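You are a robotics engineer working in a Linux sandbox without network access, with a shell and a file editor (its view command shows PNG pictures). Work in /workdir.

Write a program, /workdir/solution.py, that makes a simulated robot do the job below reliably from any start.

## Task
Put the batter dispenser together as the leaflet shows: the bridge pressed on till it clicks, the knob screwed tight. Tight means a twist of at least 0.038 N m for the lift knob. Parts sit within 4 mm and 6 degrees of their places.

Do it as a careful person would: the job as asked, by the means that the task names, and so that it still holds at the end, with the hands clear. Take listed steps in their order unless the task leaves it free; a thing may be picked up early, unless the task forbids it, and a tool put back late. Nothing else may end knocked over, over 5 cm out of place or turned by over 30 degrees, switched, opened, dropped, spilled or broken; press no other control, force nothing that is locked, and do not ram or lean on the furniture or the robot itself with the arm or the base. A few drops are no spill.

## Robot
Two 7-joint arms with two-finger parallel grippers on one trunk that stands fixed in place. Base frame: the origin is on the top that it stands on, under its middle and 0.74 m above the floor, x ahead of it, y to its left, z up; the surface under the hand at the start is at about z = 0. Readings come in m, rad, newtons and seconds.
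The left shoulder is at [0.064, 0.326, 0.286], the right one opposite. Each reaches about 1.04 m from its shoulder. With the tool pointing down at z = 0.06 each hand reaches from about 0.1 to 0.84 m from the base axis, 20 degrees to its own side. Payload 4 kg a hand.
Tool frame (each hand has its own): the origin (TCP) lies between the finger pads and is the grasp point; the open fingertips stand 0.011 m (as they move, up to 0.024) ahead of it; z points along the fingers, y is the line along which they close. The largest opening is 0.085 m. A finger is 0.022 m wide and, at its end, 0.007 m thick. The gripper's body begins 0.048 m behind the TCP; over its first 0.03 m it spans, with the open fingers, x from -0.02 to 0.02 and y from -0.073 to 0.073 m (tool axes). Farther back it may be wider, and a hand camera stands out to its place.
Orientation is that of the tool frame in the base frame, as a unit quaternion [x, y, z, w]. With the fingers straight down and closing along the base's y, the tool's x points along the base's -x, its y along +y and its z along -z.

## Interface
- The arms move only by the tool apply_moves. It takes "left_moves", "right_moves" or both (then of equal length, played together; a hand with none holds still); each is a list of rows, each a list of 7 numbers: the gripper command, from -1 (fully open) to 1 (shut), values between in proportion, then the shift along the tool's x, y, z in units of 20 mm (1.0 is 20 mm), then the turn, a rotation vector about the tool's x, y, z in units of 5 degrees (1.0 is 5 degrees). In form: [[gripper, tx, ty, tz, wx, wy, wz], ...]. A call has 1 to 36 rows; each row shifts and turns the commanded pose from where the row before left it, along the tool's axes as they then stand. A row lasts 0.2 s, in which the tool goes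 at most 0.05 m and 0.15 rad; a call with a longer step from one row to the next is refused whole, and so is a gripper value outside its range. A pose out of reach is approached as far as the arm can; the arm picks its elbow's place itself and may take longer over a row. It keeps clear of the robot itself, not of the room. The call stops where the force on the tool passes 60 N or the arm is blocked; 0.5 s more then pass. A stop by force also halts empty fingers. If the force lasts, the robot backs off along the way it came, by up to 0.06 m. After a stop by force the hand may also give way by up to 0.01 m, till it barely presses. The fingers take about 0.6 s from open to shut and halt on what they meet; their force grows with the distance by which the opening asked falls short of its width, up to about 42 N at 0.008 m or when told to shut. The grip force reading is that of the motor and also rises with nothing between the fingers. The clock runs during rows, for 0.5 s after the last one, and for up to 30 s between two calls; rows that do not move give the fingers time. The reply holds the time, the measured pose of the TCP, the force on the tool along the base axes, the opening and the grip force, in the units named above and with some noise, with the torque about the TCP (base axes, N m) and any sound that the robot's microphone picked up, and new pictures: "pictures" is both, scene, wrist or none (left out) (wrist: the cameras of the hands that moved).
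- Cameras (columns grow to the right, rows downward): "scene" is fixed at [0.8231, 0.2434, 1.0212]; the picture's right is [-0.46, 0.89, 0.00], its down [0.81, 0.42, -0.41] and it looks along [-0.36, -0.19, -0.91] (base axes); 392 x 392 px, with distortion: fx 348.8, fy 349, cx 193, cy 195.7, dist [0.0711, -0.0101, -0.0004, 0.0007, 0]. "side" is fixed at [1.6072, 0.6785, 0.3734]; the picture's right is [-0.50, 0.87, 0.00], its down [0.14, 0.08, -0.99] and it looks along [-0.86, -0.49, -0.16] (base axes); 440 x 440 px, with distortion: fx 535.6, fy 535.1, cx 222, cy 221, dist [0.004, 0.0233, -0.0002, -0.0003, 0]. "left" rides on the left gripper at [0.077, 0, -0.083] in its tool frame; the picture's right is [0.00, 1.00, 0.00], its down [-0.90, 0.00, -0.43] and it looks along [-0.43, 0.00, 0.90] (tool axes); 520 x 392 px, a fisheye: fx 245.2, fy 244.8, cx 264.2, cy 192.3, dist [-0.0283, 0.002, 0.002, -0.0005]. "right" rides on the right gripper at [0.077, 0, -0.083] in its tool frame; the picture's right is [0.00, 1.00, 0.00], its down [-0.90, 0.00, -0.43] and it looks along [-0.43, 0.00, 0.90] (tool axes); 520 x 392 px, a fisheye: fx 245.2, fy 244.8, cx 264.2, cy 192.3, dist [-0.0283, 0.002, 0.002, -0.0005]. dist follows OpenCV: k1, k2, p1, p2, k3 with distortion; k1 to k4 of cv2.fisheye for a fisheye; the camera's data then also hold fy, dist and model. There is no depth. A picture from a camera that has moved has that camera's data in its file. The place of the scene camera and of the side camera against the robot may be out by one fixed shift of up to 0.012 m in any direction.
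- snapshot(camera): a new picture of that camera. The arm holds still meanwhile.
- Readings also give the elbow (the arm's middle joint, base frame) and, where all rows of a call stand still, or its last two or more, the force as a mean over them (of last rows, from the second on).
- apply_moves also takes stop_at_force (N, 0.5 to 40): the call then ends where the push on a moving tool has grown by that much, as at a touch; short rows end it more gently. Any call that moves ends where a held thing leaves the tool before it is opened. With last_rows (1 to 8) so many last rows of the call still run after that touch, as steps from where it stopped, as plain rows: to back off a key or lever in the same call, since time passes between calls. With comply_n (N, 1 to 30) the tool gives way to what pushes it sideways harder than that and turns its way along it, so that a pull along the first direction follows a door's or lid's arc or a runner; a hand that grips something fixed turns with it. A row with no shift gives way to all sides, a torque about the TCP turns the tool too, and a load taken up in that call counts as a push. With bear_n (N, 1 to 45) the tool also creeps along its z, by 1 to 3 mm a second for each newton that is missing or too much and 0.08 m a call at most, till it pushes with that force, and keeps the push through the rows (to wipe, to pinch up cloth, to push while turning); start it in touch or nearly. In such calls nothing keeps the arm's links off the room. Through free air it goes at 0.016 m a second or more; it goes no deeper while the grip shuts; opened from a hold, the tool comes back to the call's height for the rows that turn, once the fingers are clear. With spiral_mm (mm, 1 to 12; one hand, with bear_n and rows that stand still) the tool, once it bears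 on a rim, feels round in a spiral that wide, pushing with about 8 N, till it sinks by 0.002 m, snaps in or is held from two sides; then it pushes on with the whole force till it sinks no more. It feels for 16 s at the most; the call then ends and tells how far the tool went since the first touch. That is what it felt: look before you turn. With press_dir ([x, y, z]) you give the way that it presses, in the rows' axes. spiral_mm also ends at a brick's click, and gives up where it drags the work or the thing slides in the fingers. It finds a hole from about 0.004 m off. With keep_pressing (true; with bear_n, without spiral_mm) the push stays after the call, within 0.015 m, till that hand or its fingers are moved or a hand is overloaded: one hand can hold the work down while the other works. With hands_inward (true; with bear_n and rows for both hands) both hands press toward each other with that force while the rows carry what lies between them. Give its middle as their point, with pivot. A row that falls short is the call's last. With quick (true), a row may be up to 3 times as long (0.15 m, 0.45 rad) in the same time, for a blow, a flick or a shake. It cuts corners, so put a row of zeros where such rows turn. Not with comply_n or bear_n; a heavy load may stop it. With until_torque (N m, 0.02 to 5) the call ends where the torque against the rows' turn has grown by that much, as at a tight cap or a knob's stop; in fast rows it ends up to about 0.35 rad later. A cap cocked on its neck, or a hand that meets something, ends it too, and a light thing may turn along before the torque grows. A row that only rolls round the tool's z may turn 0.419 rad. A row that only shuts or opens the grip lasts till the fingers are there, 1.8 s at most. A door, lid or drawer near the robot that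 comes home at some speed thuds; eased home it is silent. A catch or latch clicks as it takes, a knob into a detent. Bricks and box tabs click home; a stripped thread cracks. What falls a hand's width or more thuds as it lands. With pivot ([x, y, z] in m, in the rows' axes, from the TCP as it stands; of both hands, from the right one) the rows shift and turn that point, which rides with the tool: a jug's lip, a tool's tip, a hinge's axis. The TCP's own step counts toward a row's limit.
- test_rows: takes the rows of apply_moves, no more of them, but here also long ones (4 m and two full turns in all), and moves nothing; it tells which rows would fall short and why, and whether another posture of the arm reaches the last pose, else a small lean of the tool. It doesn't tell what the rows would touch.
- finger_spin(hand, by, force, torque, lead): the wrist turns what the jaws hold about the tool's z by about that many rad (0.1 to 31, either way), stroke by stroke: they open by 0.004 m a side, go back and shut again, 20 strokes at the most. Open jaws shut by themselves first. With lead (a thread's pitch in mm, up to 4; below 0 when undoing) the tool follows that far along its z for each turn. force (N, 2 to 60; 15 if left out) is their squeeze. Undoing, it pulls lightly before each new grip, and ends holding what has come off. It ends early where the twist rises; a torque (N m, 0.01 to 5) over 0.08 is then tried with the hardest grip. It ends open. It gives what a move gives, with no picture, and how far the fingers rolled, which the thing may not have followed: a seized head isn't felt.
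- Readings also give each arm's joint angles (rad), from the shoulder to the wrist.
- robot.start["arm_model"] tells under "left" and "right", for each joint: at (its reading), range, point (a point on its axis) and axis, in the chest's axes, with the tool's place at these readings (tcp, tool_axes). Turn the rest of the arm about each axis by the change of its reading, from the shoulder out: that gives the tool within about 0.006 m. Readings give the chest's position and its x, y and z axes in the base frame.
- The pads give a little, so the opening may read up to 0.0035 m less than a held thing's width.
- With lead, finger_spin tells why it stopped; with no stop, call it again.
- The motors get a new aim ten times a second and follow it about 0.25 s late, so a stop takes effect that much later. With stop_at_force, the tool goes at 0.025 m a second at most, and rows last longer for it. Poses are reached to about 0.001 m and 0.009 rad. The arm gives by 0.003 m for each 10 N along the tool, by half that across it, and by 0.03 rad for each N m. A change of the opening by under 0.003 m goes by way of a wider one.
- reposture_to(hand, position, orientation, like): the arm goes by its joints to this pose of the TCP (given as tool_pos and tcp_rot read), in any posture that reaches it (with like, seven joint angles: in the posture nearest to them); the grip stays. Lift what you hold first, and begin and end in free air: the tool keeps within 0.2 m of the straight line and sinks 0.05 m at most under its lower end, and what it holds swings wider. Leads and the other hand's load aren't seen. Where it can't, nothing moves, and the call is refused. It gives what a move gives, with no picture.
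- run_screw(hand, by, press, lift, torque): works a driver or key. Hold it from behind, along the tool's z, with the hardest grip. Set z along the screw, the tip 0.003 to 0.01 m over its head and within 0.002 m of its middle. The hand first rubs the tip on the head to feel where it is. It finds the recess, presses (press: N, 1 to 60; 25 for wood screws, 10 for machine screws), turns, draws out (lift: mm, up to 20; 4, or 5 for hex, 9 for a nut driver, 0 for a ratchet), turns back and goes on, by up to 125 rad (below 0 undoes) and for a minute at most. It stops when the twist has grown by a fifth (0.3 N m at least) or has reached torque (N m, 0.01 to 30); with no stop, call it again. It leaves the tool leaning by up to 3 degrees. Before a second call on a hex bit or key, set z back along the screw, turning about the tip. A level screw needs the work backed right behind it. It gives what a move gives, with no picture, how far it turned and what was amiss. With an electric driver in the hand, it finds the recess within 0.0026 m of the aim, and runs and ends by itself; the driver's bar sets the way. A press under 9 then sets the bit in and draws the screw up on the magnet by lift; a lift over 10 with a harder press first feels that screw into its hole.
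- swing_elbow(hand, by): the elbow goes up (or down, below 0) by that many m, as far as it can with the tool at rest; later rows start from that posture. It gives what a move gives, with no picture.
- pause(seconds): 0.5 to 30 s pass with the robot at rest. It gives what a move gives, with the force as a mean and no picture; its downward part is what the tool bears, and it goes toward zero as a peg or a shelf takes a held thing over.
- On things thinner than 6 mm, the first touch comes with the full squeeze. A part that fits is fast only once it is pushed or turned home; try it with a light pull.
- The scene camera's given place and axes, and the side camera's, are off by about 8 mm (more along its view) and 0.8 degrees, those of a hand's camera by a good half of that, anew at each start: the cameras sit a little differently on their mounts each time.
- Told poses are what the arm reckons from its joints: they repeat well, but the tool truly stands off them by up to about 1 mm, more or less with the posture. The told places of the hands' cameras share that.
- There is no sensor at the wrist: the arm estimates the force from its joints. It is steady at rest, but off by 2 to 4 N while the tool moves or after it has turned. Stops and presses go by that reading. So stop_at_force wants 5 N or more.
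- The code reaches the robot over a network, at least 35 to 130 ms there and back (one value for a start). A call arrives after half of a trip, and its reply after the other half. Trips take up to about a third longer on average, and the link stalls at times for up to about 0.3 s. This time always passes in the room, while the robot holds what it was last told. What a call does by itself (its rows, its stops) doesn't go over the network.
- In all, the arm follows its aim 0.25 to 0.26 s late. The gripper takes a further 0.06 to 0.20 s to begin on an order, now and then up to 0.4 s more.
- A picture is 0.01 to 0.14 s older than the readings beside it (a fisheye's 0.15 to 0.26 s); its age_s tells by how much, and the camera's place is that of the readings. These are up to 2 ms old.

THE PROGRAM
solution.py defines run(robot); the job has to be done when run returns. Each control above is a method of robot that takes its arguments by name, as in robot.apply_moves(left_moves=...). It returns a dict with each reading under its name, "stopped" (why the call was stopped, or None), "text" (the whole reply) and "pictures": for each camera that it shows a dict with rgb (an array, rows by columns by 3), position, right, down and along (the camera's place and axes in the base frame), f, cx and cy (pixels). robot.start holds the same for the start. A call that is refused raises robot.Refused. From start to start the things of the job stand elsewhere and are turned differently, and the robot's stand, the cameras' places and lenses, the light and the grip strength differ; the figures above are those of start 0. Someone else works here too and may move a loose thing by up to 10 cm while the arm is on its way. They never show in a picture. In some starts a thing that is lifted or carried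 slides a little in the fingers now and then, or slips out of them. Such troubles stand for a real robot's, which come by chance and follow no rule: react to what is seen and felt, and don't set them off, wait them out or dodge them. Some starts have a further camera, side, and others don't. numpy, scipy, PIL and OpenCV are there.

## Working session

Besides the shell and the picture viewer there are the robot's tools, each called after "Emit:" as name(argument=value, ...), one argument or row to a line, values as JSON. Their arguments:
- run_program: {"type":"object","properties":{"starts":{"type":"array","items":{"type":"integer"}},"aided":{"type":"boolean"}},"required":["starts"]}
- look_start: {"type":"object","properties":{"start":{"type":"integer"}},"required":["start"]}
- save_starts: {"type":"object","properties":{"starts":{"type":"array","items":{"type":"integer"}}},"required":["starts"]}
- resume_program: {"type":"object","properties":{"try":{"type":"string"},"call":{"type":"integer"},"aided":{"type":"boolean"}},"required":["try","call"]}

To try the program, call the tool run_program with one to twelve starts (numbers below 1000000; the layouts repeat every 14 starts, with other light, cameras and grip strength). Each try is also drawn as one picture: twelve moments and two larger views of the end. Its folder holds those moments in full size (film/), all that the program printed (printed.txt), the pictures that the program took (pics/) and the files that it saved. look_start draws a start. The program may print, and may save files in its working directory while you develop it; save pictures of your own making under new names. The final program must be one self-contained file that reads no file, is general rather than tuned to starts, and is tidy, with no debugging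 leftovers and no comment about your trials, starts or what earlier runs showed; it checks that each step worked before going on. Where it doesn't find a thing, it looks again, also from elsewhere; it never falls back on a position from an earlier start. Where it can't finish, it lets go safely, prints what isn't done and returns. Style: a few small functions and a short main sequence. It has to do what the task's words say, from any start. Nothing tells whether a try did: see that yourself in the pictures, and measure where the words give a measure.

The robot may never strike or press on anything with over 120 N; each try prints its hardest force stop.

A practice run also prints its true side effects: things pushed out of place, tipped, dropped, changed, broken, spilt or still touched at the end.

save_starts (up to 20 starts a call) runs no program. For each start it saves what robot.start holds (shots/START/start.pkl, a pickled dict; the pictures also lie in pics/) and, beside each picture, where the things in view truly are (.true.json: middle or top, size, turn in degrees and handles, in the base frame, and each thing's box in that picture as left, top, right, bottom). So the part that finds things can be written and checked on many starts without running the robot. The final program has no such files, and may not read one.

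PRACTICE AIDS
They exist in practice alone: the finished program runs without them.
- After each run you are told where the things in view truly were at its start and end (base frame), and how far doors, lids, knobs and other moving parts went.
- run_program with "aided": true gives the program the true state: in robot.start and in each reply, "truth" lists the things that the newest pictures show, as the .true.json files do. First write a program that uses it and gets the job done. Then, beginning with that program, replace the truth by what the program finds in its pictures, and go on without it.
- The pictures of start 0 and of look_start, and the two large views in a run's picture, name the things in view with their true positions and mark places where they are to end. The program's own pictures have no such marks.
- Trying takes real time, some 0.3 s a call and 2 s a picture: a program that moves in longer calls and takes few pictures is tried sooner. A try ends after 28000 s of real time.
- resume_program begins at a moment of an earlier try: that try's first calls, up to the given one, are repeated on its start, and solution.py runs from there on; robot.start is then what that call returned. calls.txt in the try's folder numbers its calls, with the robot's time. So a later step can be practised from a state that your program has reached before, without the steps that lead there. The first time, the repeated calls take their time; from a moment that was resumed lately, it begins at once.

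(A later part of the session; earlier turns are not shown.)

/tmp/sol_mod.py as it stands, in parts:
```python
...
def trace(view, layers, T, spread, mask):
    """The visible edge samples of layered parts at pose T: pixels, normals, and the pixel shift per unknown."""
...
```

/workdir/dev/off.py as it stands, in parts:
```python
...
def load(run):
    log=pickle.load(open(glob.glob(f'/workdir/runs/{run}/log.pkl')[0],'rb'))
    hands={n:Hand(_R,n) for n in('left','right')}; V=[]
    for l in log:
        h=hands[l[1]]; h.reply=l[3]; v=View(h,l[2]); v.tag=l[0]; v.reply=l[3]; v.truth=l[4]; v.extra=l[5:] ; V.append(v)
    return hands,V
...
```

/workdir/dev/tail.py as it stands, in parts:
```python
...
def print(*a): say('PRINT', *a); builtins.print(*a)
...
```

```bash
cd /workdir/dev; head -c 29000 p3.py
```

```text
# ------------------------------------------------------------------- bench

class Bench:
    """The two hands, and what is known about the things on the table."""

    def __init__(self, robot):
        self.robot = robot
        self.hands = [Hand(robot, "left"), Hand(robot, "right")]
        self.at = {}
        self.riders = {STAND: {}, BLOCK: {part: pose(place) for part, place in ON_BLOCK.items()}}
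        self.table = self.clutter = None

    def other(self, hand):
        return self.hands[hand is self.hands[0]]

    def carrier(self, part):
        return next((base for base, riders in self.riders.items() if part in riders), part)

    def forget(self, part):
        for places in (self.at, *self.riders.values()):
            places.pop(part, None)

    def where(self, part):
        base = self.carrier(part)
        return self.at[base] @ self.riders.get(base, {}).get(part, pose())

    def layers(self, thing):
        return [(thing, pose()), *self.riders.get(thing, {}).items()]

    def points(self, without=None):
        """Points on the trunk and on the things that have been found; the mounted rod is never in the way."""
        return np.concatenate([TRUNK, *(carry(T @ place, part.edges()[:, 0]) for thing, T in self.at.items()
                                        for part, place in self.layers(thing)
                                        if part is not without and (thing, part) != (STAND, ROD))])

    def search(self, thing, views, middle=(0.45, 0, 0), half=0.6):
        """The best match of a thing within a square of the table, and the share of its edges that were found."""
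        starts = outlines(thing, views, self.table, middle, half, 5)
        starts += [(score, T @ alias) for score, T in starts for alias in thing.aliases]
        fits = [(score, *fit(views, self.layers(thing), T, leeway(thing, 0.008))) for score, T in starts]
        return max(fits, key=lambda f: 0.5 * f[0] + f[2])[1:]

    def locate(self, thing, views):
        """Updates a thing's pose from close views, also if it has been moved; gives how far it went."""
        before = self.at[thing]
        T, share = fit(views, self.layers(thing), before, leeway(thing, 0.003))
        if share < 0.85:
            T, share = clearly_better((T, share), self.search(thing, views, before[:3, 3], 0.14))
        note("locate", thing, T, share)
        if share < 0.55:
            raise Lost(f"the {thing.name} is not where it was")
        self.at[thing] = T
        return norm((T - before)[:3, 3])

    def survey(self):
        """Pictures of the whole table, with both arms parked afterwards."""
        views = []
        for hand in self.hands:
            hand.rise(0.32)
            for yaw, tilt in ((2.1, 0), (0, 0), (0, 0.7), (-1.6, 0.3)):
                hand.swing(tool([0.38 + 0.1 * tilt, (0.22 + 0.12 * tilt) * hand.side, 0.5], yaw * hand.side, tilt))
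                views.append(hand.look())
            hand.park()
        self.table = bare_colour(views)
        return views

    def calibrate(self, hand):
        """Finds how the hand's camera truly sits, from views of the stand with the wrist turned four ways."""
        for _ in range(3):
            middle = carry(self.at[STAND], np.array([0, 0.015, 0.30]))
            azimuth, views = np.arctan2(*(middle - hand.shoulder)[1::-1]), []
            for angle in (-2.4, -0.8, 0.8, 2.4):
                hand.swing(hand.within_reach(tool(middle, azimuth + angle * hand.side)))
                views.append(hand.look())
            hand.mount[:] = 0
            T, share = fit(views, self.layers(STAND), self.at[STAND], leeway(STAND, 0.004) + [0.004, 0.004] + [0.008] * 4)
            note("calibrate", STAND, T, share)
            if share > 0.8:
                self.at[STAND] = T
                hand.park()
                return views
            hand.mount[:] = 0
            self.at[STAND] = self.search(STAND, views[-2:])[0]
        raise Trouble("the stand was not seen well enough")

    def take_stock(self, views, things):
        """Finds the things in the views, and notes as clutter whatever else hides the table."""
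        for thing in things:
            self.at[thing], share = self.search(thing, views)
            note("stock", thing, self.at[thing], share)
        grid = ground([0.45, 0], 0.8, 0.01)
        covered, weights = cover(views, grid, self.table)
        bare = ((covered < 0.5) & (weights > 0)).any(0)
        beyond = grid[0, bare[abs(grid[:, 0, 0] - 0.15) < 0.2].mean(0) < 0.3, 1]
        for hand in self.hands:
            hand.room = max(hand.room, min(abs(beyond[beyond * hand.side > 0.33]), default=0.8) - 0.095)
        cells = grid[~bare]
        cells = cells[cKDTree(self.points()[:, :2]).query(cells[:, :2])[0] > 0.035]
        self.clutter = cKDTree(np.concatenate([cells + Z * z for z in np.arange(0.02, 0.27, 0.04)]))

    def efforts(self, hand, part, paths):
        """For each path of tool poses: how hard it is on the arm, and how close the hand comes to things."""
        body, known, costs = gripper(part.width + 0.02), cKDTree(self.points(part)), []
        margin = np.minimum(2 * body[:, 3] - 0.015, 0.03)
        for path in paths:
            cost = hand.strain(path[0]) + hand.strain(path[-1]) + 20 * (1 + path[0][2, 2])
            for T in path if cost < 100 else ():
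                for tree, weight in ((known, 3), (self.clutter, 0.5)):
                    gaps = tree.query(carry(T, body[:, :3]), distance_upper_bound=0.1)[0] - body[:, 3]
                    cost += weight * (np.clip(1 - gaps / margin, 0, 2) ** 3).sum()
            costs.append(cost if cost < 100 else cost + 1000)
        return np.array(costs)

    def easiest(self, hand, part, T, hold, rise, back=0.0):
        """Among the poses of the part that look like T, the one that suits the hand best, with its cost."""
        alike = [T @ spin(angle) for angle in part.spins]
        costs = self.efforts(hand, part, [[U @ hold, *(backed(lifted(U @ hold, rise * f), back * f) for f in (0.3, 0.6, 1)),
                                           lifted(U @ hold, rise)] for U in alike])
        return costs.min(), alike[costs.argmin()]

    def seat(self, hand, part, hold):
        return self.easiest(hand, part, lifted(self.at[STAND], part.seat), hold, max(0.06, 0.2 - part.seat))

    def rod_holds(self, hand):
        """The paths to a level grip on the rod between bridge and knob, each with its cost, best first."""
        x, y = self.where(ROD)[:2, 3]
        poses = [pads([x, y, 0.207], yaw, np.pi / 2) for yaw in ROUND]
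        paths = [[lifted(backed(T, 0.10), 0.06), backed(T, 0.06), T] for T in poses]
        other_arm = cKDTree(self.other(hand).limbs(tool([x, y, 0.25], 0)))
        gaps = np.array([other_arm.query(np.concatenate([hand.limbs(T) for T in path]))[0].min() for path in paths])
        costs = self.efforts(hand, ROD, paths) + 2000 * np.maximum(0.16 - gaps, 0)
        return sorted(zip(costs, paths), key=lambda choice: choice[0])

    def free_spot(self):
        """A clear place on the table that both hands reach."""
        cells = ground([0.35, 0], 0.25, 0.01).reshape(-1, 3)
        room = cKDTree(np.r_[self.points(), self.clutter.data][:, :2]).query(cells[:, :2])[0]
        return pose(cells[np.argmax(np.minimum(room, 0.1) - 0.1 * norm(cells - [0.32, 0, 0], axis=1))])

    def plan(self, part, spot=None):
        """The best way to take the part to its seat, or to a spot: cost, hand, hold and the part's pose."""
        choices = []
        for hand in self.hands:
            screwing = part is KNOB and spot is None
            extra = hand.parked + (max(0, self.rod_holds(self.other(hand))[0][0] - 20) if screwing else 0)
            for hold in part.holds()[:1] if screwing else part.holds():
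                cost, T = self.easiest(hand, part, self.where(part), hold, part.pull, 0.08)
                cost += (self.seat(hand, part, hold) if spot is None else self.easiest(hand, part, spot, hold, 0.08))[0]
                choices.append((cost + extra, hand, hold, T))
        note("plan", part, choices)
        return min(choices, key=lambda choice: choice[0])


def clearly_better(first, second):
    """Of two fits, the second only if it explains the pictures clearly better."""
    return second if second[1] > first[1] + 0.05 else first


def leeway(thing, shift):
    """How far off the pose of a thing that stands on the table may be."""
    return [shift, shift, 0.004 * (thing is HOPPER), 0, 0, 20 * shift * (len(thing.spins) < 3)]


# ------------------------------------------------------------------- steps

def approach(bench, part, spot):
    """Brings an open hand round the part, looking at it on the way; gives the hand."""
    thing = bench.carrier(part)
    for _ in range(4):
        hand, hold, T = bench.plan(part, spot)[1:]
        bench.other(hand).park()
        hand.grip(0.085)
        hand.travel(backed(T @ hold, 0.10))
        for back in (0.10, 0.05):
            hand.move(backed(T @ hold, back), stop_at_force=10)
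            moved = bench.locate(thing, [hand.look()])
            T = min((bench.where(part) @ spin(angle) for angle in part.spins), key=lambda U: norm(turn(inv(T) @ U)))
            if moved > 0.025:
                break
        else:
            hand.grip(part.width + 0.025)
            if not hand.move(T @ hold, 0.005, stop_at_force=7):
                hand.settle(T @ hold)
                hand.hold = hold
                return hand
        hand.move(backed(hand.pose, 0.05))
    raise Trouble(f"the hand did not get to the {part.name}")


def fetch(bench, part, spot=None):
    """Picks the part up and lifts it clear; gives the hand that holds it."""
    hand = approach(bench, part, spot)
    width = hand.grip(0)
    note("gripped", part, hand)
    if abs(width - part.width) > 0.0035:
        raise Lost(f"the fingers missed the {part.name}")
    hand.load = part
    bench.forget(part)
    hand.move(lifted(hand.pose, part.pull), 0.01)
    hand.move(hand.within_reach(backed(hand.pose, 0.06)))
    return hand


def in_hand(hand, views):
    """Corrects the hold by what the views show; the held part is then masked out of them."""
    middle = pose(0.012 * Z)
    layers = [(hand.load, inv(hand.hold @ middle))]
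    T, share = clearly_better(*(fit(views, layers, middle, [x, 0.001, z, 0.005, tilt, 0.005], carried=True)
                                for x, z, tilt in ((0.001, 0.0003, 0.008), (0.004, 0.004, 0.08))))
    hand.hold = inv(T @ layers[0][1])
    note("in hand", hand.load, views[-1].tool @ inv(hand.hold), share, T)
    for view in views:
        view.free = view.without(carry(view.tool @ inv(hand.hold), hand.load.edges()[:, 0]), view.clear)


def flanking_views(hand, T):
    """Two pictures from either side of a tool pose."""
    ahead, views = unit(T[:3, 0] * [1, 1, 0]), []
    for side in (-1, 1):
        hand.move(hand.within_reach(pose(0.06 * side * np.cross(Z, ahead) - 0.03 * ahead + 0.01 * Z) @ T))
        views.append(hand.look())
    return views


def refine(bench, views, part, spread, shape=None):
    """Refits a part that is on the stand; gives the share of its edges that were found."""
    T, share = fit(views, [(shape or part, pose())], bench.where(part), spread)
    note("refine", part, T, share)
    if share > 0.5:
        bench.riders[STAND][part] = inv(bench.at[STAND]) @ T
    return share


def aim(bench, hand):
    """Carries the held part to above its place; gives its pose when mounted, and views of that place."""
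    part = hand.load
    clear = 0.255 if ROD in bench.riders[STAND] else 0.2
    for _ in range(3):
        goal = bench.seat(hand, part, hand.hold)[1]
        if part is KNOB:
            goal = goal @ spin(hand.side * hand.posture(goal @ hand.hold)[6] + 2.5)
        hover = lifted(goal, clear - part.seat) @ hand.hold
        hand.travel(hand.within_reach(hover), 0.31 + hand.hold[2, 3])
        views, before = flanking_views(hand, hover), bench.at[STAND]
        in_hand(hand, views)
        if bench.locate(STAND, views) < 0.02:
            return bench.at[STAND] @ inv(before) @ goal, views
    raise Trouble("the stand does not stay in place")


def centred(goal, T, height=0.0):
    """The goal, moved level onto the point at this height on the axis of T."""
    return pose((carry(T, Z * height) - goal[:3, 3]) * [1, 1, 0]) @ goal


def lower(hand, target):
    """Goes down to just under the target or till it touches; gives the height that is left."""
    if hand.pose[2, 3] < target[2, 3] + 0.05 or not hand.move(lifted(target, 0.045), 0.005, stop_at_force=6):
        hand.move(lifted(target, -0.003), 0.0015, stop_at_force=5)
    return hand.pose[2, 3] - target[2, 3]


def set_down(hand, goal, slack):
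    """Lowers the held part to within slack of the goal, trying a little to each side wherever it is stopped."""
    across = hand.pose[:3, 1]
    for x, y in ((0, 0), (1, 0), (-1, 0), (0, 1), (0, -1), (2, 0), (-2, 0)):
        nudged = pose(0.0015 * (x * np.cross(Z, across) + y * across)) @ goal
        if x or y:
            hand.move(lifted(hand.pose, 0.005))
        hand.move(centred(hand.pose, nudged @ hand.hold))
        if lower(hand, nudged @ hand.hold) < slack:
            note("down", hand.load, hand, nudged @ hand.hold)
            return nudged
        note("stuck", hand.load, hand, nudged @ hand.hold)
    raise Trouble(f"the {hand.load.name} does not go in")


def press(hand, force):
    """Presses the held part down, feeling round a little for the way in."""
    hand.play([pose()] * 8, bear_n=force, spiral_mm=2.5, press_dir=(-hand.pose[2, :3]).tolist())
    note("pressed", hand.load, hand)


def over_tip(bench, hand, goal, views):
    """Brings the held part just over the rod's tip; gives its pose when it stands on the tip."""
    if refine(bench, views, ROD, [0.0003, 0.0003, 0.0005, 0.012, 0.012], TIP) < 0.5:
        raise Trouble("the rod's tip was not seen")
    start = lifted(centred(goal, bench.where(ROD), 0.176), 0.233 - goal[2, 3])
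    hand.move(lifted(start, 0.012) @ hand.hold)
    hand.settle(lifted(start, 0.008) @ hand.hold)
    return start


def steady_rod(bench, helper):
    """Takes the rod in a level grip above the bridge, so that it cannot turn."""
    helper.grip(0.05)
    for _, (far, near, T) in bench.rod_holds(helper)[:3]:
        with suppress(bench.robot.Refused):
            helper.swing(far)
            break
    else:
        raise Trouble("the second hand cannot get to the rod")
    helper.move(near, stop_at_force=10)
    refine(bench, [helper.look()], BRIDGE, [0.001, 0.001, 0.0005, 0, 0, 0.01])
    T = centred(T @ pose(0.012 * Z), bench.where(BRIDGE), 0.027) @ pose(-0.012 * Z)
    helper.grip(0.03)
    helper.move(T, 0.005, stop_at_force=8)
    helper.settle(T)
    width = helper.grip(0)
    note("gripped", ROD, helper)
    if abs(width - ROD.width) > 0.003:
        raise Trouble("the second hand missed the rod")


def start_thread(hand):
    """Turns the knob under light pressure till a light pull shows that it is on the thread."""
    for attempt in range(3):
        if attempt:
            hand.play([spin(-0.25)] * 20)
            press(hand, 9)
        hand.play([spin(0.25)] * 20, bear_n=6)
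        note("rolled", KNOB, hand)
        down = hand.pose
        hand.play([pose()] * 8, bear_n=6, press_dir=[0, 0, -1])
        note("pulled", KNOB, hand)
        caught = hand.pose[2, 3] < down[2, 3] + 0.008
        hand.play([pose()] * 10, bear_n=3)
        if caught:
            return
    raise Trouble("the thread did not catch")


def screw(bench, hand):
    """Screws the knob, which rests on the rod's tip, tight while the other hand holds the rod."""
    helper = bench.other(hand)
    try:
        steady_rod(bench, helper)
        start_thread(hand)
        hand.load, stops = None, 0
        for _ in range(3):
            hand.call("finger_spin", hand=hand.name, by=20, force=15, torque=0.055, lead=1.0)
            note("spun", KNOB, hand)
            stops += "twist" in hand.reply["text"]
        raise SystemError("dev: stop here")
    except Trouble:
        if not helper.parked:
            helper.grip(0.03)
            helper.move(backed(helper.pose, 0.06))
            helper.move(lifted(backed(helper.pose, 0.04), 0.06))
            helper.park()


def insert(bench, hand):
    """Puts the held part in its place; gives that place."""
    part = hand.load
    goal, views = aim(bench, hand)
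    if part in (HOPPER, ROD, BRIDGE):
        base = HOOP if part is HOPPER else HOPPER
        refine(bench, views, base, [0.001, 0.001, 0.001, 0.005, 0.005, 0.01 * (base is HOOP)])
        goal = centred(goal, bench.where(base), {HOPPER: 0, ROD: 0.02, BRIDGE: 0.12}[part])
    if part is KNOB:
        lower(hand, lifted(over_tip(bench, hand, goal, views), -0.003) @ hand.hold)
        note("on tip", KNOB, hand)
        screw(bench, hand)
    elif part is SPRING:
        threaded = set_down(hand, lifted(over_tip(bench, hand, goal, views), -0.025), 0.004)
        lower(hand, lifted(centred(goal, threaded), 0.013) @ hand.hold)
    elif part is BRIDGE:
        set_down(hand, lifted(over_tip(bench, hand, goal, views), -0.025), 0.004)
        set_down(hand, goal, 0.012)
        press(hand, 12)
    else:
        set_down(hand, goal, 0.0025 if part is CUP else 0.006)
    return goal


def let_go(hand, part):
    hand.load = None
    hand.grip(part.width + 0.02)
    hand.move(lifted(hand.pose, 0.06), 0.01)


def check(bench, hand, part, goal):
    """Looks at the part from above, and takes it as mounted if it sits right."""
    hand.rise(0.27)
    hand.grip(0.085)
    above = goal @ hand.hold
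    views = flanking_views(hand, lifted(above, max(0.10, 0.27 - above[2, 3])))
    bench.riders[STAND][part] = inv(bench.at[STAND]) @ goal
    refine(bench, views, part, [0.001, 0.001, 0.002, 0.012, 0.012, 0.02 * (len(part.spins) < 3)])


def relay(bench, part):
    """Sets the part down on a clear spot, from where it can be taken in a better way."""
    spot = bench.free_spot()
    hand = fetch(bench, part, spot)
    spot = bench.easiest(hand, part, spot, hand.hold, 0.08)[1]
    hand.travel(lifted(spot @ hand.hold, 0.05), 0.31 + hand.hold[2, 3])
    lower(hand, spot @ hand.hold)
    bench.at[part] = spot
    let_go(hand, part)


def recover(bench, part):
    """Draws the hands clear and, unless one still holds the part, looks over the table again."""
    for hand in bench.hands:
        if not hand.parked and not hand.load:
            let_go(hand, part)
        hand.rise(0.32)
    if not any(hand.load for hand in bench.hands):
        bench.survey()
        raise SystemError("dev: stop here")


def mount(bench, part):
    """Takes a part to its place, starting over where a step fails."""
    for _ in range(4):
        try:
            hand = next((hand for hand in bench.hands if hand.load), None)
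            if not hand:
                if bench.plan(part)[0] > 100:
                    relay(bench, part)
                hand = fetch(bench, part)
            goal = insert(bench, hand)
            let_go(hand, part)
            return check(bench, hand, part, goal)
        except Trouble as trouble:
            print(f"Trying again: {trouble}.")
            recover(bench, part)
    raise Trouble(f"the {part.name} could not be mounted")


def run(robot):
    bench = Bench(robot)
    views = bench.survey()
    bench.at[STAND] = bench.search(STAND, views)[0]
    for hand in bench.hands:
        views += bench.calibrate(hand)
    bench.take_stock(views, (BLOCK, CUP, HOOP, HOPPER, BRIDGE))
    for part in (CUP, HOOP, HOPPER, ROD, SPRING, BRIDGE, KNOB):
        mount(bench, part)
    for hand in bench.hands:
        hand.park()
```

```bash
cd /workdir/dev; cat t13.py; echo ----; cat exp3.py; echo ----; cat exp4.py; echo ----; ./dv 017_start2 220 | tail -60; ls ../runs
```

```text
from off import *
run=sys.argv[1]; tr=pickle.load(open(f'/workdir/runs/{run}/trace.pkl','rb'))
for n,k,kw,r in tr:
    if k=='snapshot': continue
    side=kw.get('hand') or ('left' if 'left_moves' in kw else 'right'); h=Hand(_R,side); h.reply=r
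    if len(sys.argv)>2 and not int(sys.argv[2])<=n<=int(sys.argv[3]): continue
    if len(sys.argv)==2 and abs(h.read('elbow')[1])<.355: continue
    print(n,k[:9],side[0],h.read('tool_pos').round(2),'q',h.read('joint angles').round(2),'model',h.posture(h.pose).round(2),'elbow',h.read('elbow').round(3))
----

def resume(robot, *a):
    bench = restore(robot, '018_start15', 'spring'); h, o = bench.hands
    h.command = 1.0; h.parked = False; h.load = SPRING; h.hold = SPRING.holds()[0]; bench.forget(SPRING)
    goal, views = aim(bench, h); hover = lifted(goal, .12) @ h.hold
    start = over_tip(bench, h, goal, views)
    side = unit(h.pose[:3, 1]); best = min(bench.rod_holds(o), key=lambda c: c[0] - 60 * abs(c[1][2][:3, 2] @ side))[1]
    o.swing(lifted(best[0], -.02)); o.move(lifted(backed(best[2], .075), .0)); say('tool x in helper', inv(o.pose)[:3, :3] @ h.pose[:3, 0]); o.look()
    for k, (dx, dy) in enumerate([(0, 0), (0, 0), (1, 0), (-1, 0), (0, 1), (0, -1), (2, 0), (-2, 0), (0, 2), (0, -2), (0, 0)]):
        if k:
            views = flanking_views(h, hover) if 0 else None
        T = start @ h.hold @ pose([dx / 1000, dy / 1000, 0])
        h.move(lifted(T, .006)); h.settle(lifted(T, .004)); o.look()
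        st = h.move(lifted(T, -.016), .001, stop_at_force=5); o.look(); robot.snapshot(camera='scene')
        say(dx, dy, 'v', len(LOG) - 2, 'stopped' if st else 'in', (1000 * (h.pose - T)[:3, 3]).round(1), h.read('force'), TRUE['rod']['centre'], TRUE['rod']['tilt'], TRUE['spring']['centre'], TRUE['spring']['tilt'])
        h.move(lifted(h.pose, T[2, 3] + .006 - h.pose[2, 3]), .005)
RESUME = (1,)
----

def resume(robot, *a):
    bench = restore(robot, '017_start2', 'cup')
    spots = [(.68, .2), (.66, .02), (.44, -.06), (.42, .24), (.30, -.2), (.55, .3), (.34, -.06)]
    for part, spot in zip((BRIDGE, CUP, HOOP, HOPPER, ROD, SPRING, KNOB), [spots[i] for i in ORDER]):
        try:
            hand = fetch(bench, part)
            goal = bench.easiest(hand, part, pose([*spot, 0]), hand.hold, .08)[1]
            T = hand.within_reach(lifted(goal, HEIGHT) @ hand.hold)
            hand.travel(T, .31 + hand.hold[2, 3]); hand.load = None
            d = inv(hand.pose)[:3, :3] @ np.array([.6, .8, 0]) * SPEED / .02 * .2
            rows = [[1, *(-d), 0, 0, 0]] * 4 + [[1, *d, 0, 0, 0]] * 2 + [[-1, *d, 0, 0, 0]] * 3
            hand.command = -1.; hand.call('apply_moves', **{hand.name + '_moves': [[float(x) for x in r] for r in rows]})
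            hand.call('pause', seconds=4); hand.park(); robot.snapshot(camera='scene'); t = dict(TRUE[part.name]); say('DROP', part.name, goal[:2, 3], t)
            for yaw in (-.8, .8):
                TAG[0] = 'dropped ' + part.name
                hand.travel(hand.within_reach(tool([*t['centre'][:2], .2 + .08 * (part is HOPPER)], yaw))); hand.look()
            say('   later', TRUE[part.name]); hand.rise(.32)
        except Exception as e: say('FAIL', part.name, repr(e))
    TAG[0] = 'survey'; bench.survey()
RESUME = (1,)
----
locate block #178 v34 0.89 err(0.5 -0.3 0.0 0.3d) tilt 0.0/0
locate block #181 v35 0.93 err(0.4 -0.6 0.0 0.3d) tilt 0.0/0
gripped rod #186 411s r [ 0.1743 -0.0985  0.1619] F [-0.4 -0.5 -0.6] w 0.006 37.6 true [0.174, -0.098, 0.096] [0.008, 0.184] -170.0 0
in hand rod #197 v37 0.96 err(1.4 -0.4 0.1) tilt 0.2/0 d [-1.1 -0.5 -0.1] [ 0.1 -0.2 -0. ]
locate stand #197 v37 0.92 err(2.6 -0.8 0.0 -0.9d) tilt 0.0/0
refine hopper #197 v37 0.94 err(1.6 -0.9 1.2) tilt 1.0/1
   #200 441s apply_moves refine hopper TOUCH 24
down rod #200 441s r [0.2084 0.1456 0.2109] F [0.8 1.2 0.5] w 0.006 37.1 true [0.208, 0.146, 0.145] [0.057, 0.233] -160.0 0 off [-0.6 -0.1  0. ]
refine rod #209 v39 0.80 err(0.4 -0.5 1.5) tilt 1.1/1
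== spring from call 209
plan spring left cost 2.1 tilt 0
locate block #216 v40 0.89 err(-0.8 -0.1 0.0 0.0d) tilt 0.0/0
locate block #219 v41 0.92 err(-1.1 -0.2 0.0 0.0d) tilt 0.0/0
gripped spring #224 484s l [ 0.1319 -0.1052  0.0721] F [-1.1  0.1  0.3] w 0.0128 39.6 true [0.133, -0.105, 0.045] [0.026, 0.063] -170.0 0
in hand spring #235 v43 0.91 err(0.2 -0.5 0.1) tilt 0.6/0 d [-0.7 -0.4  0.1] [ 0.2 -0.4  0. ]
locate stand #235 v43 0.77 err(1.4 -0.3 0.0 -1.0d) tilt 0.0/0
refine rod #235 v43 0.69 err(-0.7 0.0 1.7) tilt 1.0/1
down spring #239 510s l [0.2062 0.1483 0.2509] F [-0.3 -1.6  1.4] w 0.0128 38.8 true [0.207, 0.148, 0.223] [0.205, 0.242] -160.0 0 off [ 0.7  0.1 -3.2]
down spring #241 516s l [0.2077 0.1468 0.1918] F [ 1.1 -2.1  1.3] w 0.0128 38.6 true [0.208, 0.147, 0.164] [0.146, 0.183] -160.0 1 off [-0.6  0.  -2.3]
refine spring #251 v45 0.75 err(0.6 -2.0 -0.9) tilt 0.5/1
== bridge from call 251
plan bridge left cost 0.1 tilt 0
locate bridge #258 v46 0.80 err(-0.5 -1.1 -0.0 -0.4d) tilt 0.0/0
locate bridge #261 v47 0.83 err(-0.4 -1.3 -0.0 -1.0d) tilt 0.0/0
gripped bridge #266 555s l [0.5505 0.1306 0.0419] F [0.1 0.7 0.3] w 0.022 39.2 true [0.551, 0.131, 0.014] [0.0, 0.027] 51.0 0
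in hand bridge #277 v49 0.80 err(0.1 -0.0 1.4 -1.0d) tilt 0.5/1 d [-0.   0.1 -0.2] [ 0.1  0.1 -0. ]
locate stand #277 v49 0.79 err(1.4 -0.8 0.0 -1.2d) tilt 0.0/0
refine hopper #277 v49 0.77 err(-0.1 -0.8 1.5) tilt 1.2/1
refine rod #277 v49 0.78 err(-0.3 -0.7 2.0) tilt 0.7/1
down bridge #280 578s l [0.2068 0.1472 0.2462] F [1.8 1.1 0. ] w 0.022 39.2 true [0.207, 0.148, 0.218] [0.204, 0.232] 20.0 1 off [-0.3  0.  -3.1]
   #281 583s apply_moves down bridge TOUCH 19
stuck bridge #281 583s l [0.2072 0.1468 0.2138] F [ 0.3 -1.   0.7] w 0.022 38.6 true [0.207, 0.148, 0.186] [0.171, 0.2] 21.0 1 off [-0.  -0.3  8.5]
   #282 585s apply_moves stuck bridge the left tool went since the first touch: [0.0001, 0.0009, -0.0009] | heard: snap | stopped in row 8 (left hand): it sank and bears again, or is held from two sides; the commanded po
felt bridge #282 585s l [0.2071 0.1475 0.2053] F [-1.4  1.2  1.8] w 0.022 39.1 true [0.207, 0.148, 0.177] [0.164, 0.191] 20.0 1 off [-0.1  0.4  0. ]
refine bridge #291 v51 0.87 err(-0.2 -0.9 1.3 0.3d) tilt 0.2/1
== knob from call 291
plan knob left cost 14.4 tilt 0
locate block #297 v52 0.90 err(-0.8 -0.2 0.0 0.1d) tilt 0.0/0
locate block #300 v53 0.95 err(-0.5 -0.3 0.0 0.1d) tilt 0.0/0
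gripped knob #305 620s l [ 0.0915 -0.1122  0.0597] F [ 0.1  0.3 -0.4] w 0.03 39.1 true [0.092, -0.113, 0.04] [0.026, 0.054] -170.0 0
in hand knob #316 v55 0.82 err(-0.1 -1.5 -0.7) tilt 0.1/0 d [-1.  -0.1 -0.1] [ 0.  -0.1 -0. ]
locate stand #316 v55 0.82 err(1.1 -0.0 0.0 -1.0d) tilt 0.0/0
refine rod #316 v55 0.90 err(0.1 -0.2 2.1) tilt 1.2/1
   #320 648s apply_moves refine rod TOUCH 8
on tip knob #320 648s l [0.2062 0.1494 0.2645] F [ 0.  -0.4  0.1] w 0.03 38.8 true [0.206, 0.15, 0.245] [0.231, 0.259] 71.0 1
helper rod #325 v56 0.41 err(-1.6 -3.5 2.2) tilt 1.2/1
gripped rod #330 673s r [0.2163 0.1411 0.2076] F [ 4.   7.6 -1. ] w 0.006 36.4 true [0.206, 0.146, 0.145] [0.057, 0.233] -160.0 1
rolled knob #331 681s l [0.2059 0.1472 0.2633] F [-4.6 -4.3  3.7] w 0.03 38.5 true [0.206, 0.147, 0.244] [0.229, 0.258] 145.0 1
   #332 682s apply_moves rolled knob TOUCH 2
pulled knob #332 682s l [0.2055 0.1473 0.2635] F [-0.3 -2.8  0.5] w 0.03 39.0 true [0.205, 0.147, 0.244] [0.23, 0.258] 145.0 1
   #334 742s finger_spin pulled knob fingers rolled: 12.915 | strokes: 5
spun knob #334 742s l [0.2058 0.1464 0.2616] F [-0.4  0.2  0.1] w 0.044 0.2 true [0.206, 0.147, 0.242] [0.228, 0.256] 125.0 1
   #335 815s finger_spin spun knob fingers rolled: 15.708 | strokes: 6
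spun knob #335 815s l [0.2067 0.1459 0.2586] F [-1.1 -0.2  1. ] w 0.044 0.0 true [0.206, 0.147, 0.24] [0.226, 0.254] -55.0 0
   #336 852s finger_spin spun knob fingers rolled: 3.84 | strokes: 4 | stopped: the twist at the wrist rose to the torque asked for
spun knob #336 852s l [0.2055 0.1465 0.259 ] F [ 4.1 -0.1  1.9] w 0.0444 0.1 true [0.206, 0.147, 0.239] [0.225, 0.253] 70.0 1
   #337 863s finger_spin spun knob fingers rolled: 0.035 | strokes: 2 | stopped: the twist at the wrist rose to the torque asked for
spun knob #337 863s l [0.2055 0.1464 0.2591] F [3.6 0.2 4.3] w 0.0444 0.1 true [0.206, 0.147, 0.239] [0.225, 0.253] 65.0 1
refine knob #351 v58 0.75 err(-0.2 -0.2 1.0) tilt 0.6/1
END #352 900s cpu 23
002_start6
003_start13
004_start13
005_start1
006_start4
007_start4
008_start4
009_start4
010_start4
011_start4
012_start4
013_start4
014_start0
014_start1
014_start10
014_start11
014_start12
014_start2
014_start3
014_start5
014_start7
014_start9
015_start2
015_start4
016_start4
017_start2
018_start14
018_start15
018_start23
018_start27
019_start15
020_start15
021_start27
022_start2
```

View /workdir/start0/pics/000_scene.png

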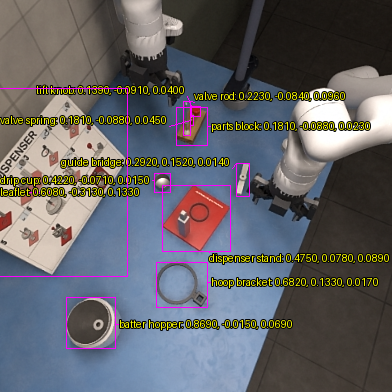

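```bash
cd /workdir/dev; sed -i 's/^from off import \*$/from off import *\nfrom off import _R/' t13.py; python t13.py 022_start2 195 210; echo; python t13.py 022_start2; ls ../runs/017_start2; cat ../runs/017_start2/printed.txt | tail -20; tail -5 ../runs/017_start2/calls.txt
```

```text
195 pause r [ 0.17 -0.1   0.21] q [1.19 0.   0.08 2.2  0.   0.93 2.22] model [ 1.12  0.01 -0.    2.19  0.    0.93  2.21] elbow [ 0.066 -0.329  0.707]
197 apply_mov r [ 0.17 -0.1   0.21] q [1.19 0.   0.08 2.2  0.   0.93 2.22] model [ 1.12  0.01 -0.    2.19  0.    0.93  2.21] elbow [ 0.066 -0.329  0.707]
198 apply_mov r [ 0.18 -0.1   0.16] q [ 1.17  0.11  0.07  2.29 -0.02  0.74  2.24] model [ 1.1   0.11 -0.    2.29 -0.01  0.74  2.23] elbow [ 0.084 -0.288  0.704]
199 apply_mov r [ 0.18 -0.1   0.16] q [ 1.17  0.12  0.07  2.28 -0.01  0.75  2.23] model [ 1.11  0.12 -0.    2.28 -0.    0.75  2.21] elbow [ 0.084 -0.287  0.704]
200 apply_mov r [ 0.17 -0.1   0.16] q [ 1.17  0.11  0.07  2.3  -0.01  0.74  2.22] model [ 1.12  0.11 -0.    2.29  0.    0.74  2.21] elbow [ 0.082 -0.29   0.704]
201 apply_mov r [ 0.17 -0.1   0.16] q [ 1.17  0.11  0.07  2.3  -0.01  0.74  2.23] model [ 1.11  0.11 -0.    2.3  -0.    0.73  2.21] elbow [ 0.082 -0.291  0.704]
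202 apply_mov r [ 0.17 -0.1   0.2 ] q [ 1.17  0.02  0.06  2.22 -0.    0.9   2.22] model [ 1.11  0.02 -0.    2.22  0.    0.9   2.21] elbow [ 0.069 -0.323  0.706]
203 apply_mov r [ 0.17 -0.1   0.26] q [ 1.16 -0.07  0.04  2.08  0.    1.13  2.21] model [ 0.26 -0.1  -0.78  2.08 -0.07  1.13  2.31] elbow [ 0.054 -0.357  0.706]
204 apply_mov r [ 0.17 -0.1   0.46] q [ 1.21 -0.12  0.08  1.46  0.01  1.79  2.19] model [ 0.17 -0.17 -0.73  1.46 -0.11  1.8   2.39] elbow [ 0.048 -0.378  0.704]
205 reposture r [ 0.3  -0.2   0.46] q [ 0.63 -0.09  0.12  1.44  0.01  1.79  0.28] model [ 0.16 -0.09 -0.29  1.43 -0.03  1.79  0.33] elbow [ 0.034 -0.355  0.705]
206 apply_mov r [ 0.3  -0.2   0.43] q [ 0.62 -0.1   0.12  1.54  0.01  1.69  0.28] model [ 0.19 -0.1  -0.26  1.54 -0.03  1.7   0.33] elbow [ 0.03  -0.358  0.705]
207 apply_mov r [ 0.31 -0.19  0.43] q [ 0.62 -0.06  0.1   1.51  0.01  1.7   0.26] model [ 0.52 -0.06  0.    1.51  0.    1.7   0.27] elbow [ 0.042 -0.35   0.706]
208 pause r [ 0.31 -0.19  0.43] q [ 0.62 -0.07  0.1   1.52  0.01  1.7   0.26] model [ 0.52 -0.06  0.    1.51  0.    1.7   0.27] elbow [ 0.041 -0.35   0.706]
209 reposture r [ 0.44 -0.3   0.88] q [ 0.32 -0.08  0.01  0.5   0.29  1.53 -0.13] model [ 0.32 -0.08  0.    0.5   0.3   1.54 -0.13] elbow [ 0.03  -0.346  0.705]

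189 reposture r [ 0.17 -0.1   0.32] q [ 1.21 -0.12  0.09  1.93  0.01  1.33  2.19] model [ 0.19 -0.17 -0.77  1.92 -0.12  1.34  2.39] elbow [ 0.048 -0.378  0.704]
190 apply_mov r [ 0.17 -0.1   0.26] q [ 1.2  -0.07  0.08  2.08  0.01  1.13  2.2 ] model [ 0.28 -0.1  -0.76  2.08 -0.07  1.13  2.31] elbow [ 0.055 -0.359  0.706]
203 apply_mov r [ 0.17 -0.1   0.26] q [ 1.16 -0.07  0.04  2.08  0.    1.13  2.21] model [ 0.26 -0.1  -0.78  2.08 -0.07  1.13  2.31] elbow [ 0.054 -0.357  0.706]
204 apply_mov r [ 0.17 -0.1   0.46] q [ 1.21 -0.12  0.08  1.46  0.01  1.79  2.19] model [ 0.17 -0.17 -0.73  1.46 -0.11  1.8   2.39] elbow [ 0.048 -0.378  0.704]
205 reposture r [ 0.3  -0.2   0.46] q [ 0.63 -0.09  0.12  1.44  0.01  1.79  0.28] model [ 0.16 -0.09 -0.29  1.43 -0.03  1.79  0.33] elbow [ 0.034 -0.355  0.705]
206 apply_mov r [ 0.3  -0.2   0.43] q [ 0.62 -0.1   0.12  1.54  0.01  1.69  0.28] model [ 0.19 -0.1  -0.26  1.54 -0.03  1.7   0.33] elbow [ 0.03  -0.358  0.705]
calls.txt
dev.txt
film
film.png
log.pkl
notes.pkl
pics
printed.txt
solution.py
states.pkl
348 889.4 s snapshot
349 891.2 s apply_moves
350 892.2 s pause
351 892.3 s snapshot
352 900.4 s reposture_to
```

```bash
cd /workdir/dev; ./dv 022_start2 260 | grep -v -e locate -e plan | tail -50; ./dv 018_start15 240 | tail -40
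```

```text
        [-0.809 , -0.5878,  0.    ],
        [ 0.    ,  0.    ,  1.    ]],
       [[-0.0065, -0.0089,  0.019 ],
        [ 0.809 , -0.5878,  0.    ],
        [-0.5878, -0.809 ,  0.    ],
        [ 0.    ,  0.    ,  1.    ]],
       [[-0.0034, -0.0105,  0.019 ],
        [ 0.9511, -0.309 ,  0.    ],
        [-0.309 , -0.9511,  0.    ],
        [ 0.    ,  0.    ,  1.    ]],
       [[-0.    , -0.011 ,  0.019 ],
        [ 1.    , -0.    ,  0.    ],
        [-0.    , -1.    ,  0.    ],
        [ 0.    ,  0.    ,  1.    ]],
       [[ 0.0034, -0.0105,  0.019 ],
        [ 0.9511,  0.309 , -0.    ],
        [ 0.309 , -0.9511,  0.    ],
        [ 0.    ,  0.    ,  1.    ]],
       [[ 0.0065, -0.0089,  0.019 ],
        [ 0.809 ,  0.5878, -0.    ],
        [ 0.5878, -0.809 ,  0.    ],
        [ 0.    ,  0.    ,  1.    ]],
       [[ 0.0089, -0.0065,  0.019 ],
        [ 0.5878,  0.809 , -0.    ],
        [ 0.809 , -0.5878,  0.    ],
        [ 0.    ,  0.    ,  1.    ]],
       [[ 0.0105, -0.0034,  0.019 ],
        [ 0.309 ,  0.9511, -0.    ],
        [ 0.9511, -0.309 ,  0.    ],
        [ 0.    ,  0.    ,  1.    ]]])], tubes=[(0.003, 0.08, 0.175)], mouth=(0.0, -1.0), level=0.0, outline=None, aliases=(), spins=array([0.    , 0.2618, 0.5236, 0.7854, 1.0472, 1.309 , 1.5708, 1.8326, 2.0944, 2.3562, 2.618 , 2.8798, 3.1416, 3.4034, 3.6652, 
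       5.236 , 5.4978, 5.7596, 6.0214]), grips=[(0, 0.13, 0)], tilts=(0, 15, 30, 45), width=0.006, pull=0.04, seat=0.057))
   #255 588s reposture_to survey hardest press of base, trunk or arm so far: 52 N
   #256 589s pause survey hardest press of base, trunk or arm so far: 52 N
   #258 595s reposture_to survey hardest press of base, trunk or arm so far: 52 N
   #259 596s pause survey hardest press of base, trunk or arm so far: 52 N
   #261 600s reposture_to survey hardest press of base, trunk or arm so far: 52 N
   #262 601s pause survey hardest press of base, trunk or arm so far: 52 N
   #264 607s reposture_to survey hardest press of base, trunk or arm so far: 52 N
   #265 608s pause survey hardest press of base, trunk or arm so far: 52 N
   #267 613s reposture_to survey hardest press of base, trunk or arm so far: 52 N
   #268 621s reposture_to survey hardest press of base, trunk or arm so far: 52 N
   #269 622s pause survey hardest press of base, trunk or arm so far: 52 N
   #271 629s reposture_to survey hardest press of base, trunk or arm so far: 52 N
   #272 630s pause survey hardest press of base, trunk or arm so far: 52 N
   #274 633s reposture_to survey hardest press of base, trunk or arm so far: 52 N
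   #275 634s pause survey hardest press of base, trunk or arm so far: 52 N
   #277 640s reposture_to survey hardest press of base, trunk or arm so far: 52 N
   #278 641s pause survey hardest press of base, trunk or arm so far: 52 N
   #280 647s reposture_to survey hardest press of base, trunk or arm so far: 52 N
END #280 647s cpu 92
felt bridge #314 722s r [0.2482 0.0753 0.2039] F [ 1.7 -0.1  1.1] w 0.0218 23.8 true [0.247, 0.075, 0.177] [0.164, 0.191] 97.0 1 off [-0.3  0.3 -1.5]
refine bridge #323 v57 0.88 err(-0.2 0.6 -0.0 -0.3d) tilt 0.2/1
== knob from call 323
plan knob left cost 3.5 tilt 0
locate block #330 v58 0.88 err(1.5 0.3 0.0 0.2d) tilt 0.0/0
locate block #333 v59 0.93 err(1.2 0.3 0.0 0.2d) tilt 0.0/0
gripped knob #338 759s l [ 0.2345 -0.2873  0.0595] F [-0.6 -1.2 -1.1] w 0.03 23.9 true [0.233, -0.288, 0.04] [0.026, 0.054] -114.0 0
in hand knob #349 v61 0.79 err(0.6 0.8 1.2) tilt 0.5/0 d [ 1.8 -0.1 -1.9] [ 0.  -0.4 -0. ]
locate stand #349 v61 0.81 err(0.3 1.6 0.0 0.4d) tilt 0.0/0
refine rod #349 v61 0.95 err(0.6 2.2 1.6) tilt 1.0/1
   #353 787s apply_moves refine rod TOUCH 7
on tip knob #353 787s l [0.248  0.0751 0.2647] F [ 0.7  1.8 -0.3] w 0.03 23.6 true [0.247, 0.076, 0.246] [0.231, 0.26] 90.0 1
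refine bridge #358 v62 0.71 err(-1.5 0.4 0.6 3.1d) tilt 0.2/1
gripped rod #363 810s r [0.2523 0.0667 0.2071] F [ 1.1  1.1 -0.6] w 0.0055 21.6 true [0.248, 0.076, 0.146] [0.057, 0.234] -91.0 1
rolled knob #364 818s l [0.2483 0.0756 0.2628] F [-1.5  1.8  5.3] w 0.03 24.1 true [0.247, 0.075, 0.244] [0.23, 0.258] 163.0 0
pulled knob #365 820s l [0.2473 0.0754 0.2641] F [ 1.2  0.  -0.6] w 0.03 23.8 true [0.246, 0.075, 0.245] [0.231, 0.259] 163.0 0
PRINT Trying again: the thread did not catch.
   #373 853s reposture_to pulled knob heard: pop
in hand knob #380 v64 0.37 err(-2.1 0.9 1.4) tilt 2.9/27 d [ 1.2 -0.4  1.9] [ 0.  -2.3 -0. ]
locate stand #380 v64 0.46 err(1.1 1.8 0.0 0.5d) tilt 0.0/0
PRINT Trying again: the stand is not where it was.
   #384 866s apply_moves locate stand TOUCH 1
in hand knob #390 v66 0.21 err(-0.8 4.5 -4.8) tilt 1.5/14 d [1.2 0.1 0.1] [ 0. -0.  0.]
locate stand #390 v66 0.52 err(0.9 2.0 0.0 0.3d) tilt 0.0/0
PRINT Trying again: the stand is not where it was.
in hand knob #400 v68 0.37 err(-2.5 2.4 6.7) tilt 1.9/30 d [ -0.8  -0.2 -11.7] [ 0.   1.6 -0. ]
locate stand #400 v68 0.41 err(1.0 2.2 0.0 0.1d) tilt 0.0/0
PRINT Trying again: the stand is not where it was.
Traceback (most recent call last):
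  File "solution.py", line 1025, in run
    try: resume(SPY[0], *RESUME) if RESUME else _run(SPY[0])
  File "solution.py", line 949, in run
    mount(bench, part)
  File "solution.py", line 1013, in mount
    return _mount(bench, part)
  File "solution.py", line 938, in mount
    raise Trouble(f"the {part.name} could not be mounted")
<run_path>.Trouble: the knob could not be mounted
{'stand': ([0.263, 0.077, 0.089], [0.0, 0.178], -84.0, 0), 'cup': ([0.249, 0.076, 0.027], [0.012, 0.042], -43.0, 0), 'hoop': ([0.265, 0.078, 0.156], [0.138, 0.175], -84.0, 1), 'hopper': ([0.249, 0.076, 0.113], [0.052, 0.174], -45.0, 1), 'ro
END #401 884s cpu 33
```

```bash
cd /workdir/dev; python - <<'E'
import pickle
tr=pickle.load(open('/workdir/runs/022_start2/trace.pkl','rb'))
for n,k,kw,r in tr:
    if 203<=n<=209 and k!='snapshot': print(n,k,[l for l in r['text'].split('\n') if not l.startswith(('left_','chest'))], kw if n==207 else '')
E
ls ../runs/022_start2/film | head -20; cat ../runs/022_start2/calls.txt | sed -n 200,212p
```

```text
203 apply_moves ['t: 461.0', 'right_tool_pos: [0.1736, -0.0983, 0.2619]', 'right_tcp_rot: [-0.09, 0.996, 0.002, 0.001]', 'right_force: [0.0, 1.2, -0.2]', 'right_wrist_torque: [-0.14, 0.12, -0.04]', 'right_grip_width: 0.006', 'right_grasp_force: 36.8', 'right_joint angles: [1.159, -0.066, 0.045, 2.079, 0.003, 1.126, 2.208]', 'right_elbow: [0.0539, -0.357, 0.706]', "right joints allow a turn about the tool's z of: [5.236, -0.873]"] 
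204 apply_moves ['t: 463.0', 'right_tool_pos: [0.1738, -0.0986, 0.4643]', 'right_tcp_rot: [-0.089, 0.996, -0.001, 0.003]', 'right_force: [2.2, -0.4, -1.8]', 'right_wrist_torque: [0.02, 0.3, -0.2]', 'right_grip_width: 0.006', 'right_grasp_force: 36.6', 'right_joint angles: [1.208, -0.119, 0.077, 1.464, 0.014, 1.794, 2.19]', 'right_elbow: [0.048, -0.3779, 0.7042]', "right joints allow a turn about the tool's z of: [5.236, -0.873]"] 
205 reposture_to ['t: 469.2', 'right_tool_pos: [0.2997, -0.2002, 0.4637]', 'right_tcp_rot: [0.924, 0.382, 0.0, -0.001]', 'right_force: [-2.7, 3.6, 0.1]', 'right_wrist_torque: [-0.43, -0.88, 0.02]', 'right_grip_width: 0.006', 'right_grasp_force: 36.5', 'right_joint angles: [0.628, -0.087, 0.122, 1.438, 0.007, 1.787, 0.279]', 'right_elbow: [0.034, -0.3551, 0.7051]'] 
206 apply_moves ['t: 471.0', 'right_tool_pos: [0.2999, -0.2001, 0.4346]', 'right_tcp_rot: [0.924, 0.382, 0.001, -0.001]', 'right_force: [0.1, -1.9, 0.8]', 'right_wrist_torque: [0.13, 0.0, 0.11]', 'right_grip_width: 0.006', 'right_grasp_force: 36.7', 'right_joint angles: [0.623, -0.098, 0.117, 1.543, 0.009, 1.693, 0.279]', 'right_elbow: [0.0299, -0.3579, 0.7051]', "right joints allow a turn about the tool's z of: [3.316, -2.793]"] 
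207 apply_moves ['t: 473.4', 'right_tool_pos: [0.308, -0.1898, 0.4343]', 'right_tcp_rot: [0.924, 0.382, -0.002, 0.001]', 'right_force: [-0.7, -1.2, 0.8]', 'right_wrist_torque: [0.16, -0.28, 0.03]', 'right_grip_width: 0.0852', 'right_grasp_force: 0.0', 'right_joint angles: [0.62, -0.065, 0.098, 1.513, 0.009, 1.696, 0.264]', 'right_elbow: [0.0422, -0.35, 0.7061]', "right joints allow a turn about the tool's z of: [3.316, -2.793]", 'the right upper arm leant on something, up to 52 N', 'heard: thud', 'hardest press of base, trunk or arm so far: 52 N'] {'right_moves': [[1.0, -0.5938520078983537, 0.08565680572810694, -0.0016444900580372278, 0.0, 0.0, 0.0], [1.0, -0.5938520078983537, 0.08565680572810694, -0.0016444900580372278, 0.0, 0.0, 0.0], [1.0, -0.5938520078983537, 0.08565680572810694, -0.0016444900580372278, 0.0, 0.0, 0.0], [1.0, -0.5938520078983537, 0.08565680572810694, -0.0016444900580372278, 0.0, 0.0, 0.0], [1.0, 0.5938520078983537, -0.08565680572810694, 0.0016444900580372278, 0.0, 0.0, 0.0], [1.0, 0.5938520078983537, -0.08565680572810694, 0.0016444900580372278, 0.0, 0.0, 0.0], [-1.0, 0.5938520078983537, -0.08565680572810694, 0.0016444900580372278, 0.0, 0.0, 0.0], [-1.0, 0.5938520078983537, -0.08565680572810694, 0.0016444900580372278, 0.0, 0.0, 0.0], [-1.0, 0.5938520078983537, -0.08565680572810694, 0.0016444900580372278, 0.0, 0.0, 0.0]]}
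208 pause ['t: 477.9', 'right_tool_pos: [0.3077, -0.1903, 0.4344]', 'right_tcp_rot: [0.924, 0.382, -0.002, 0.001]', 'right_force: [-1.1, -1.4, 0.5]', 'right_mean force: [-1.06, -1.14, 0.74]', 'right_wrist_torque: [0.18, -0.33, 0.04]', 'right_grip_width: 0.0852', 'right_grasp_force: 0.2', 'right_joint angles: [0.62, -0.066, 0.099, 1.515, 0.009, 1.695, 0.264]', 'right_elbow: [0.0412, -0.35, 0.7059]', 'hardest press of base, trunk or arm so far: 52 N'] 
209 reposture_to ['t: 481.3', 'right_tool_pos: [0.4394, -0.3007, 0.8805]', 'right_tcp_rot: [0.825, -0.001, 0.566, 0.001]', 'right_force: [1.1, -3.1, 0.1]', 'right_wrist_torque: [0.27, -0.11, 0.73]', 'right_grip_width: 0.0852', 'right_grasp_force: 0.1', 'right_joint angles: [0.316, -0.08, 0.007, 0.503, 0.291, 1.534, -0.126]', 'right_elbow: [0.0302, -0.3459, 0.705]', 'hardest press of base, trunk or arm so far: 52 N'] 
00_0s.png
01_35s.png
02_71s.png
03_113s.png
04_149s.png
05_191s.png
06_227s.png
07_273s.png
08_343s.png
09_443s.png
10_534s.png
11_647s.png
200 457.1 s apply_moves
201 458.3 s apply_moves
202 459.9 s apply_moves
203 461.0 s apply_moves
204 463.0 s apply_moves
205 469.2 s reposture_to
206 471.0 s apply_moves
207 473.4 s apply_moves
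208 477.9 s pause
209 481.3 s reposture_to
210 481.4 s snapshot
211 485.7 s reposture_to
212 491.0 s apply_moves
```

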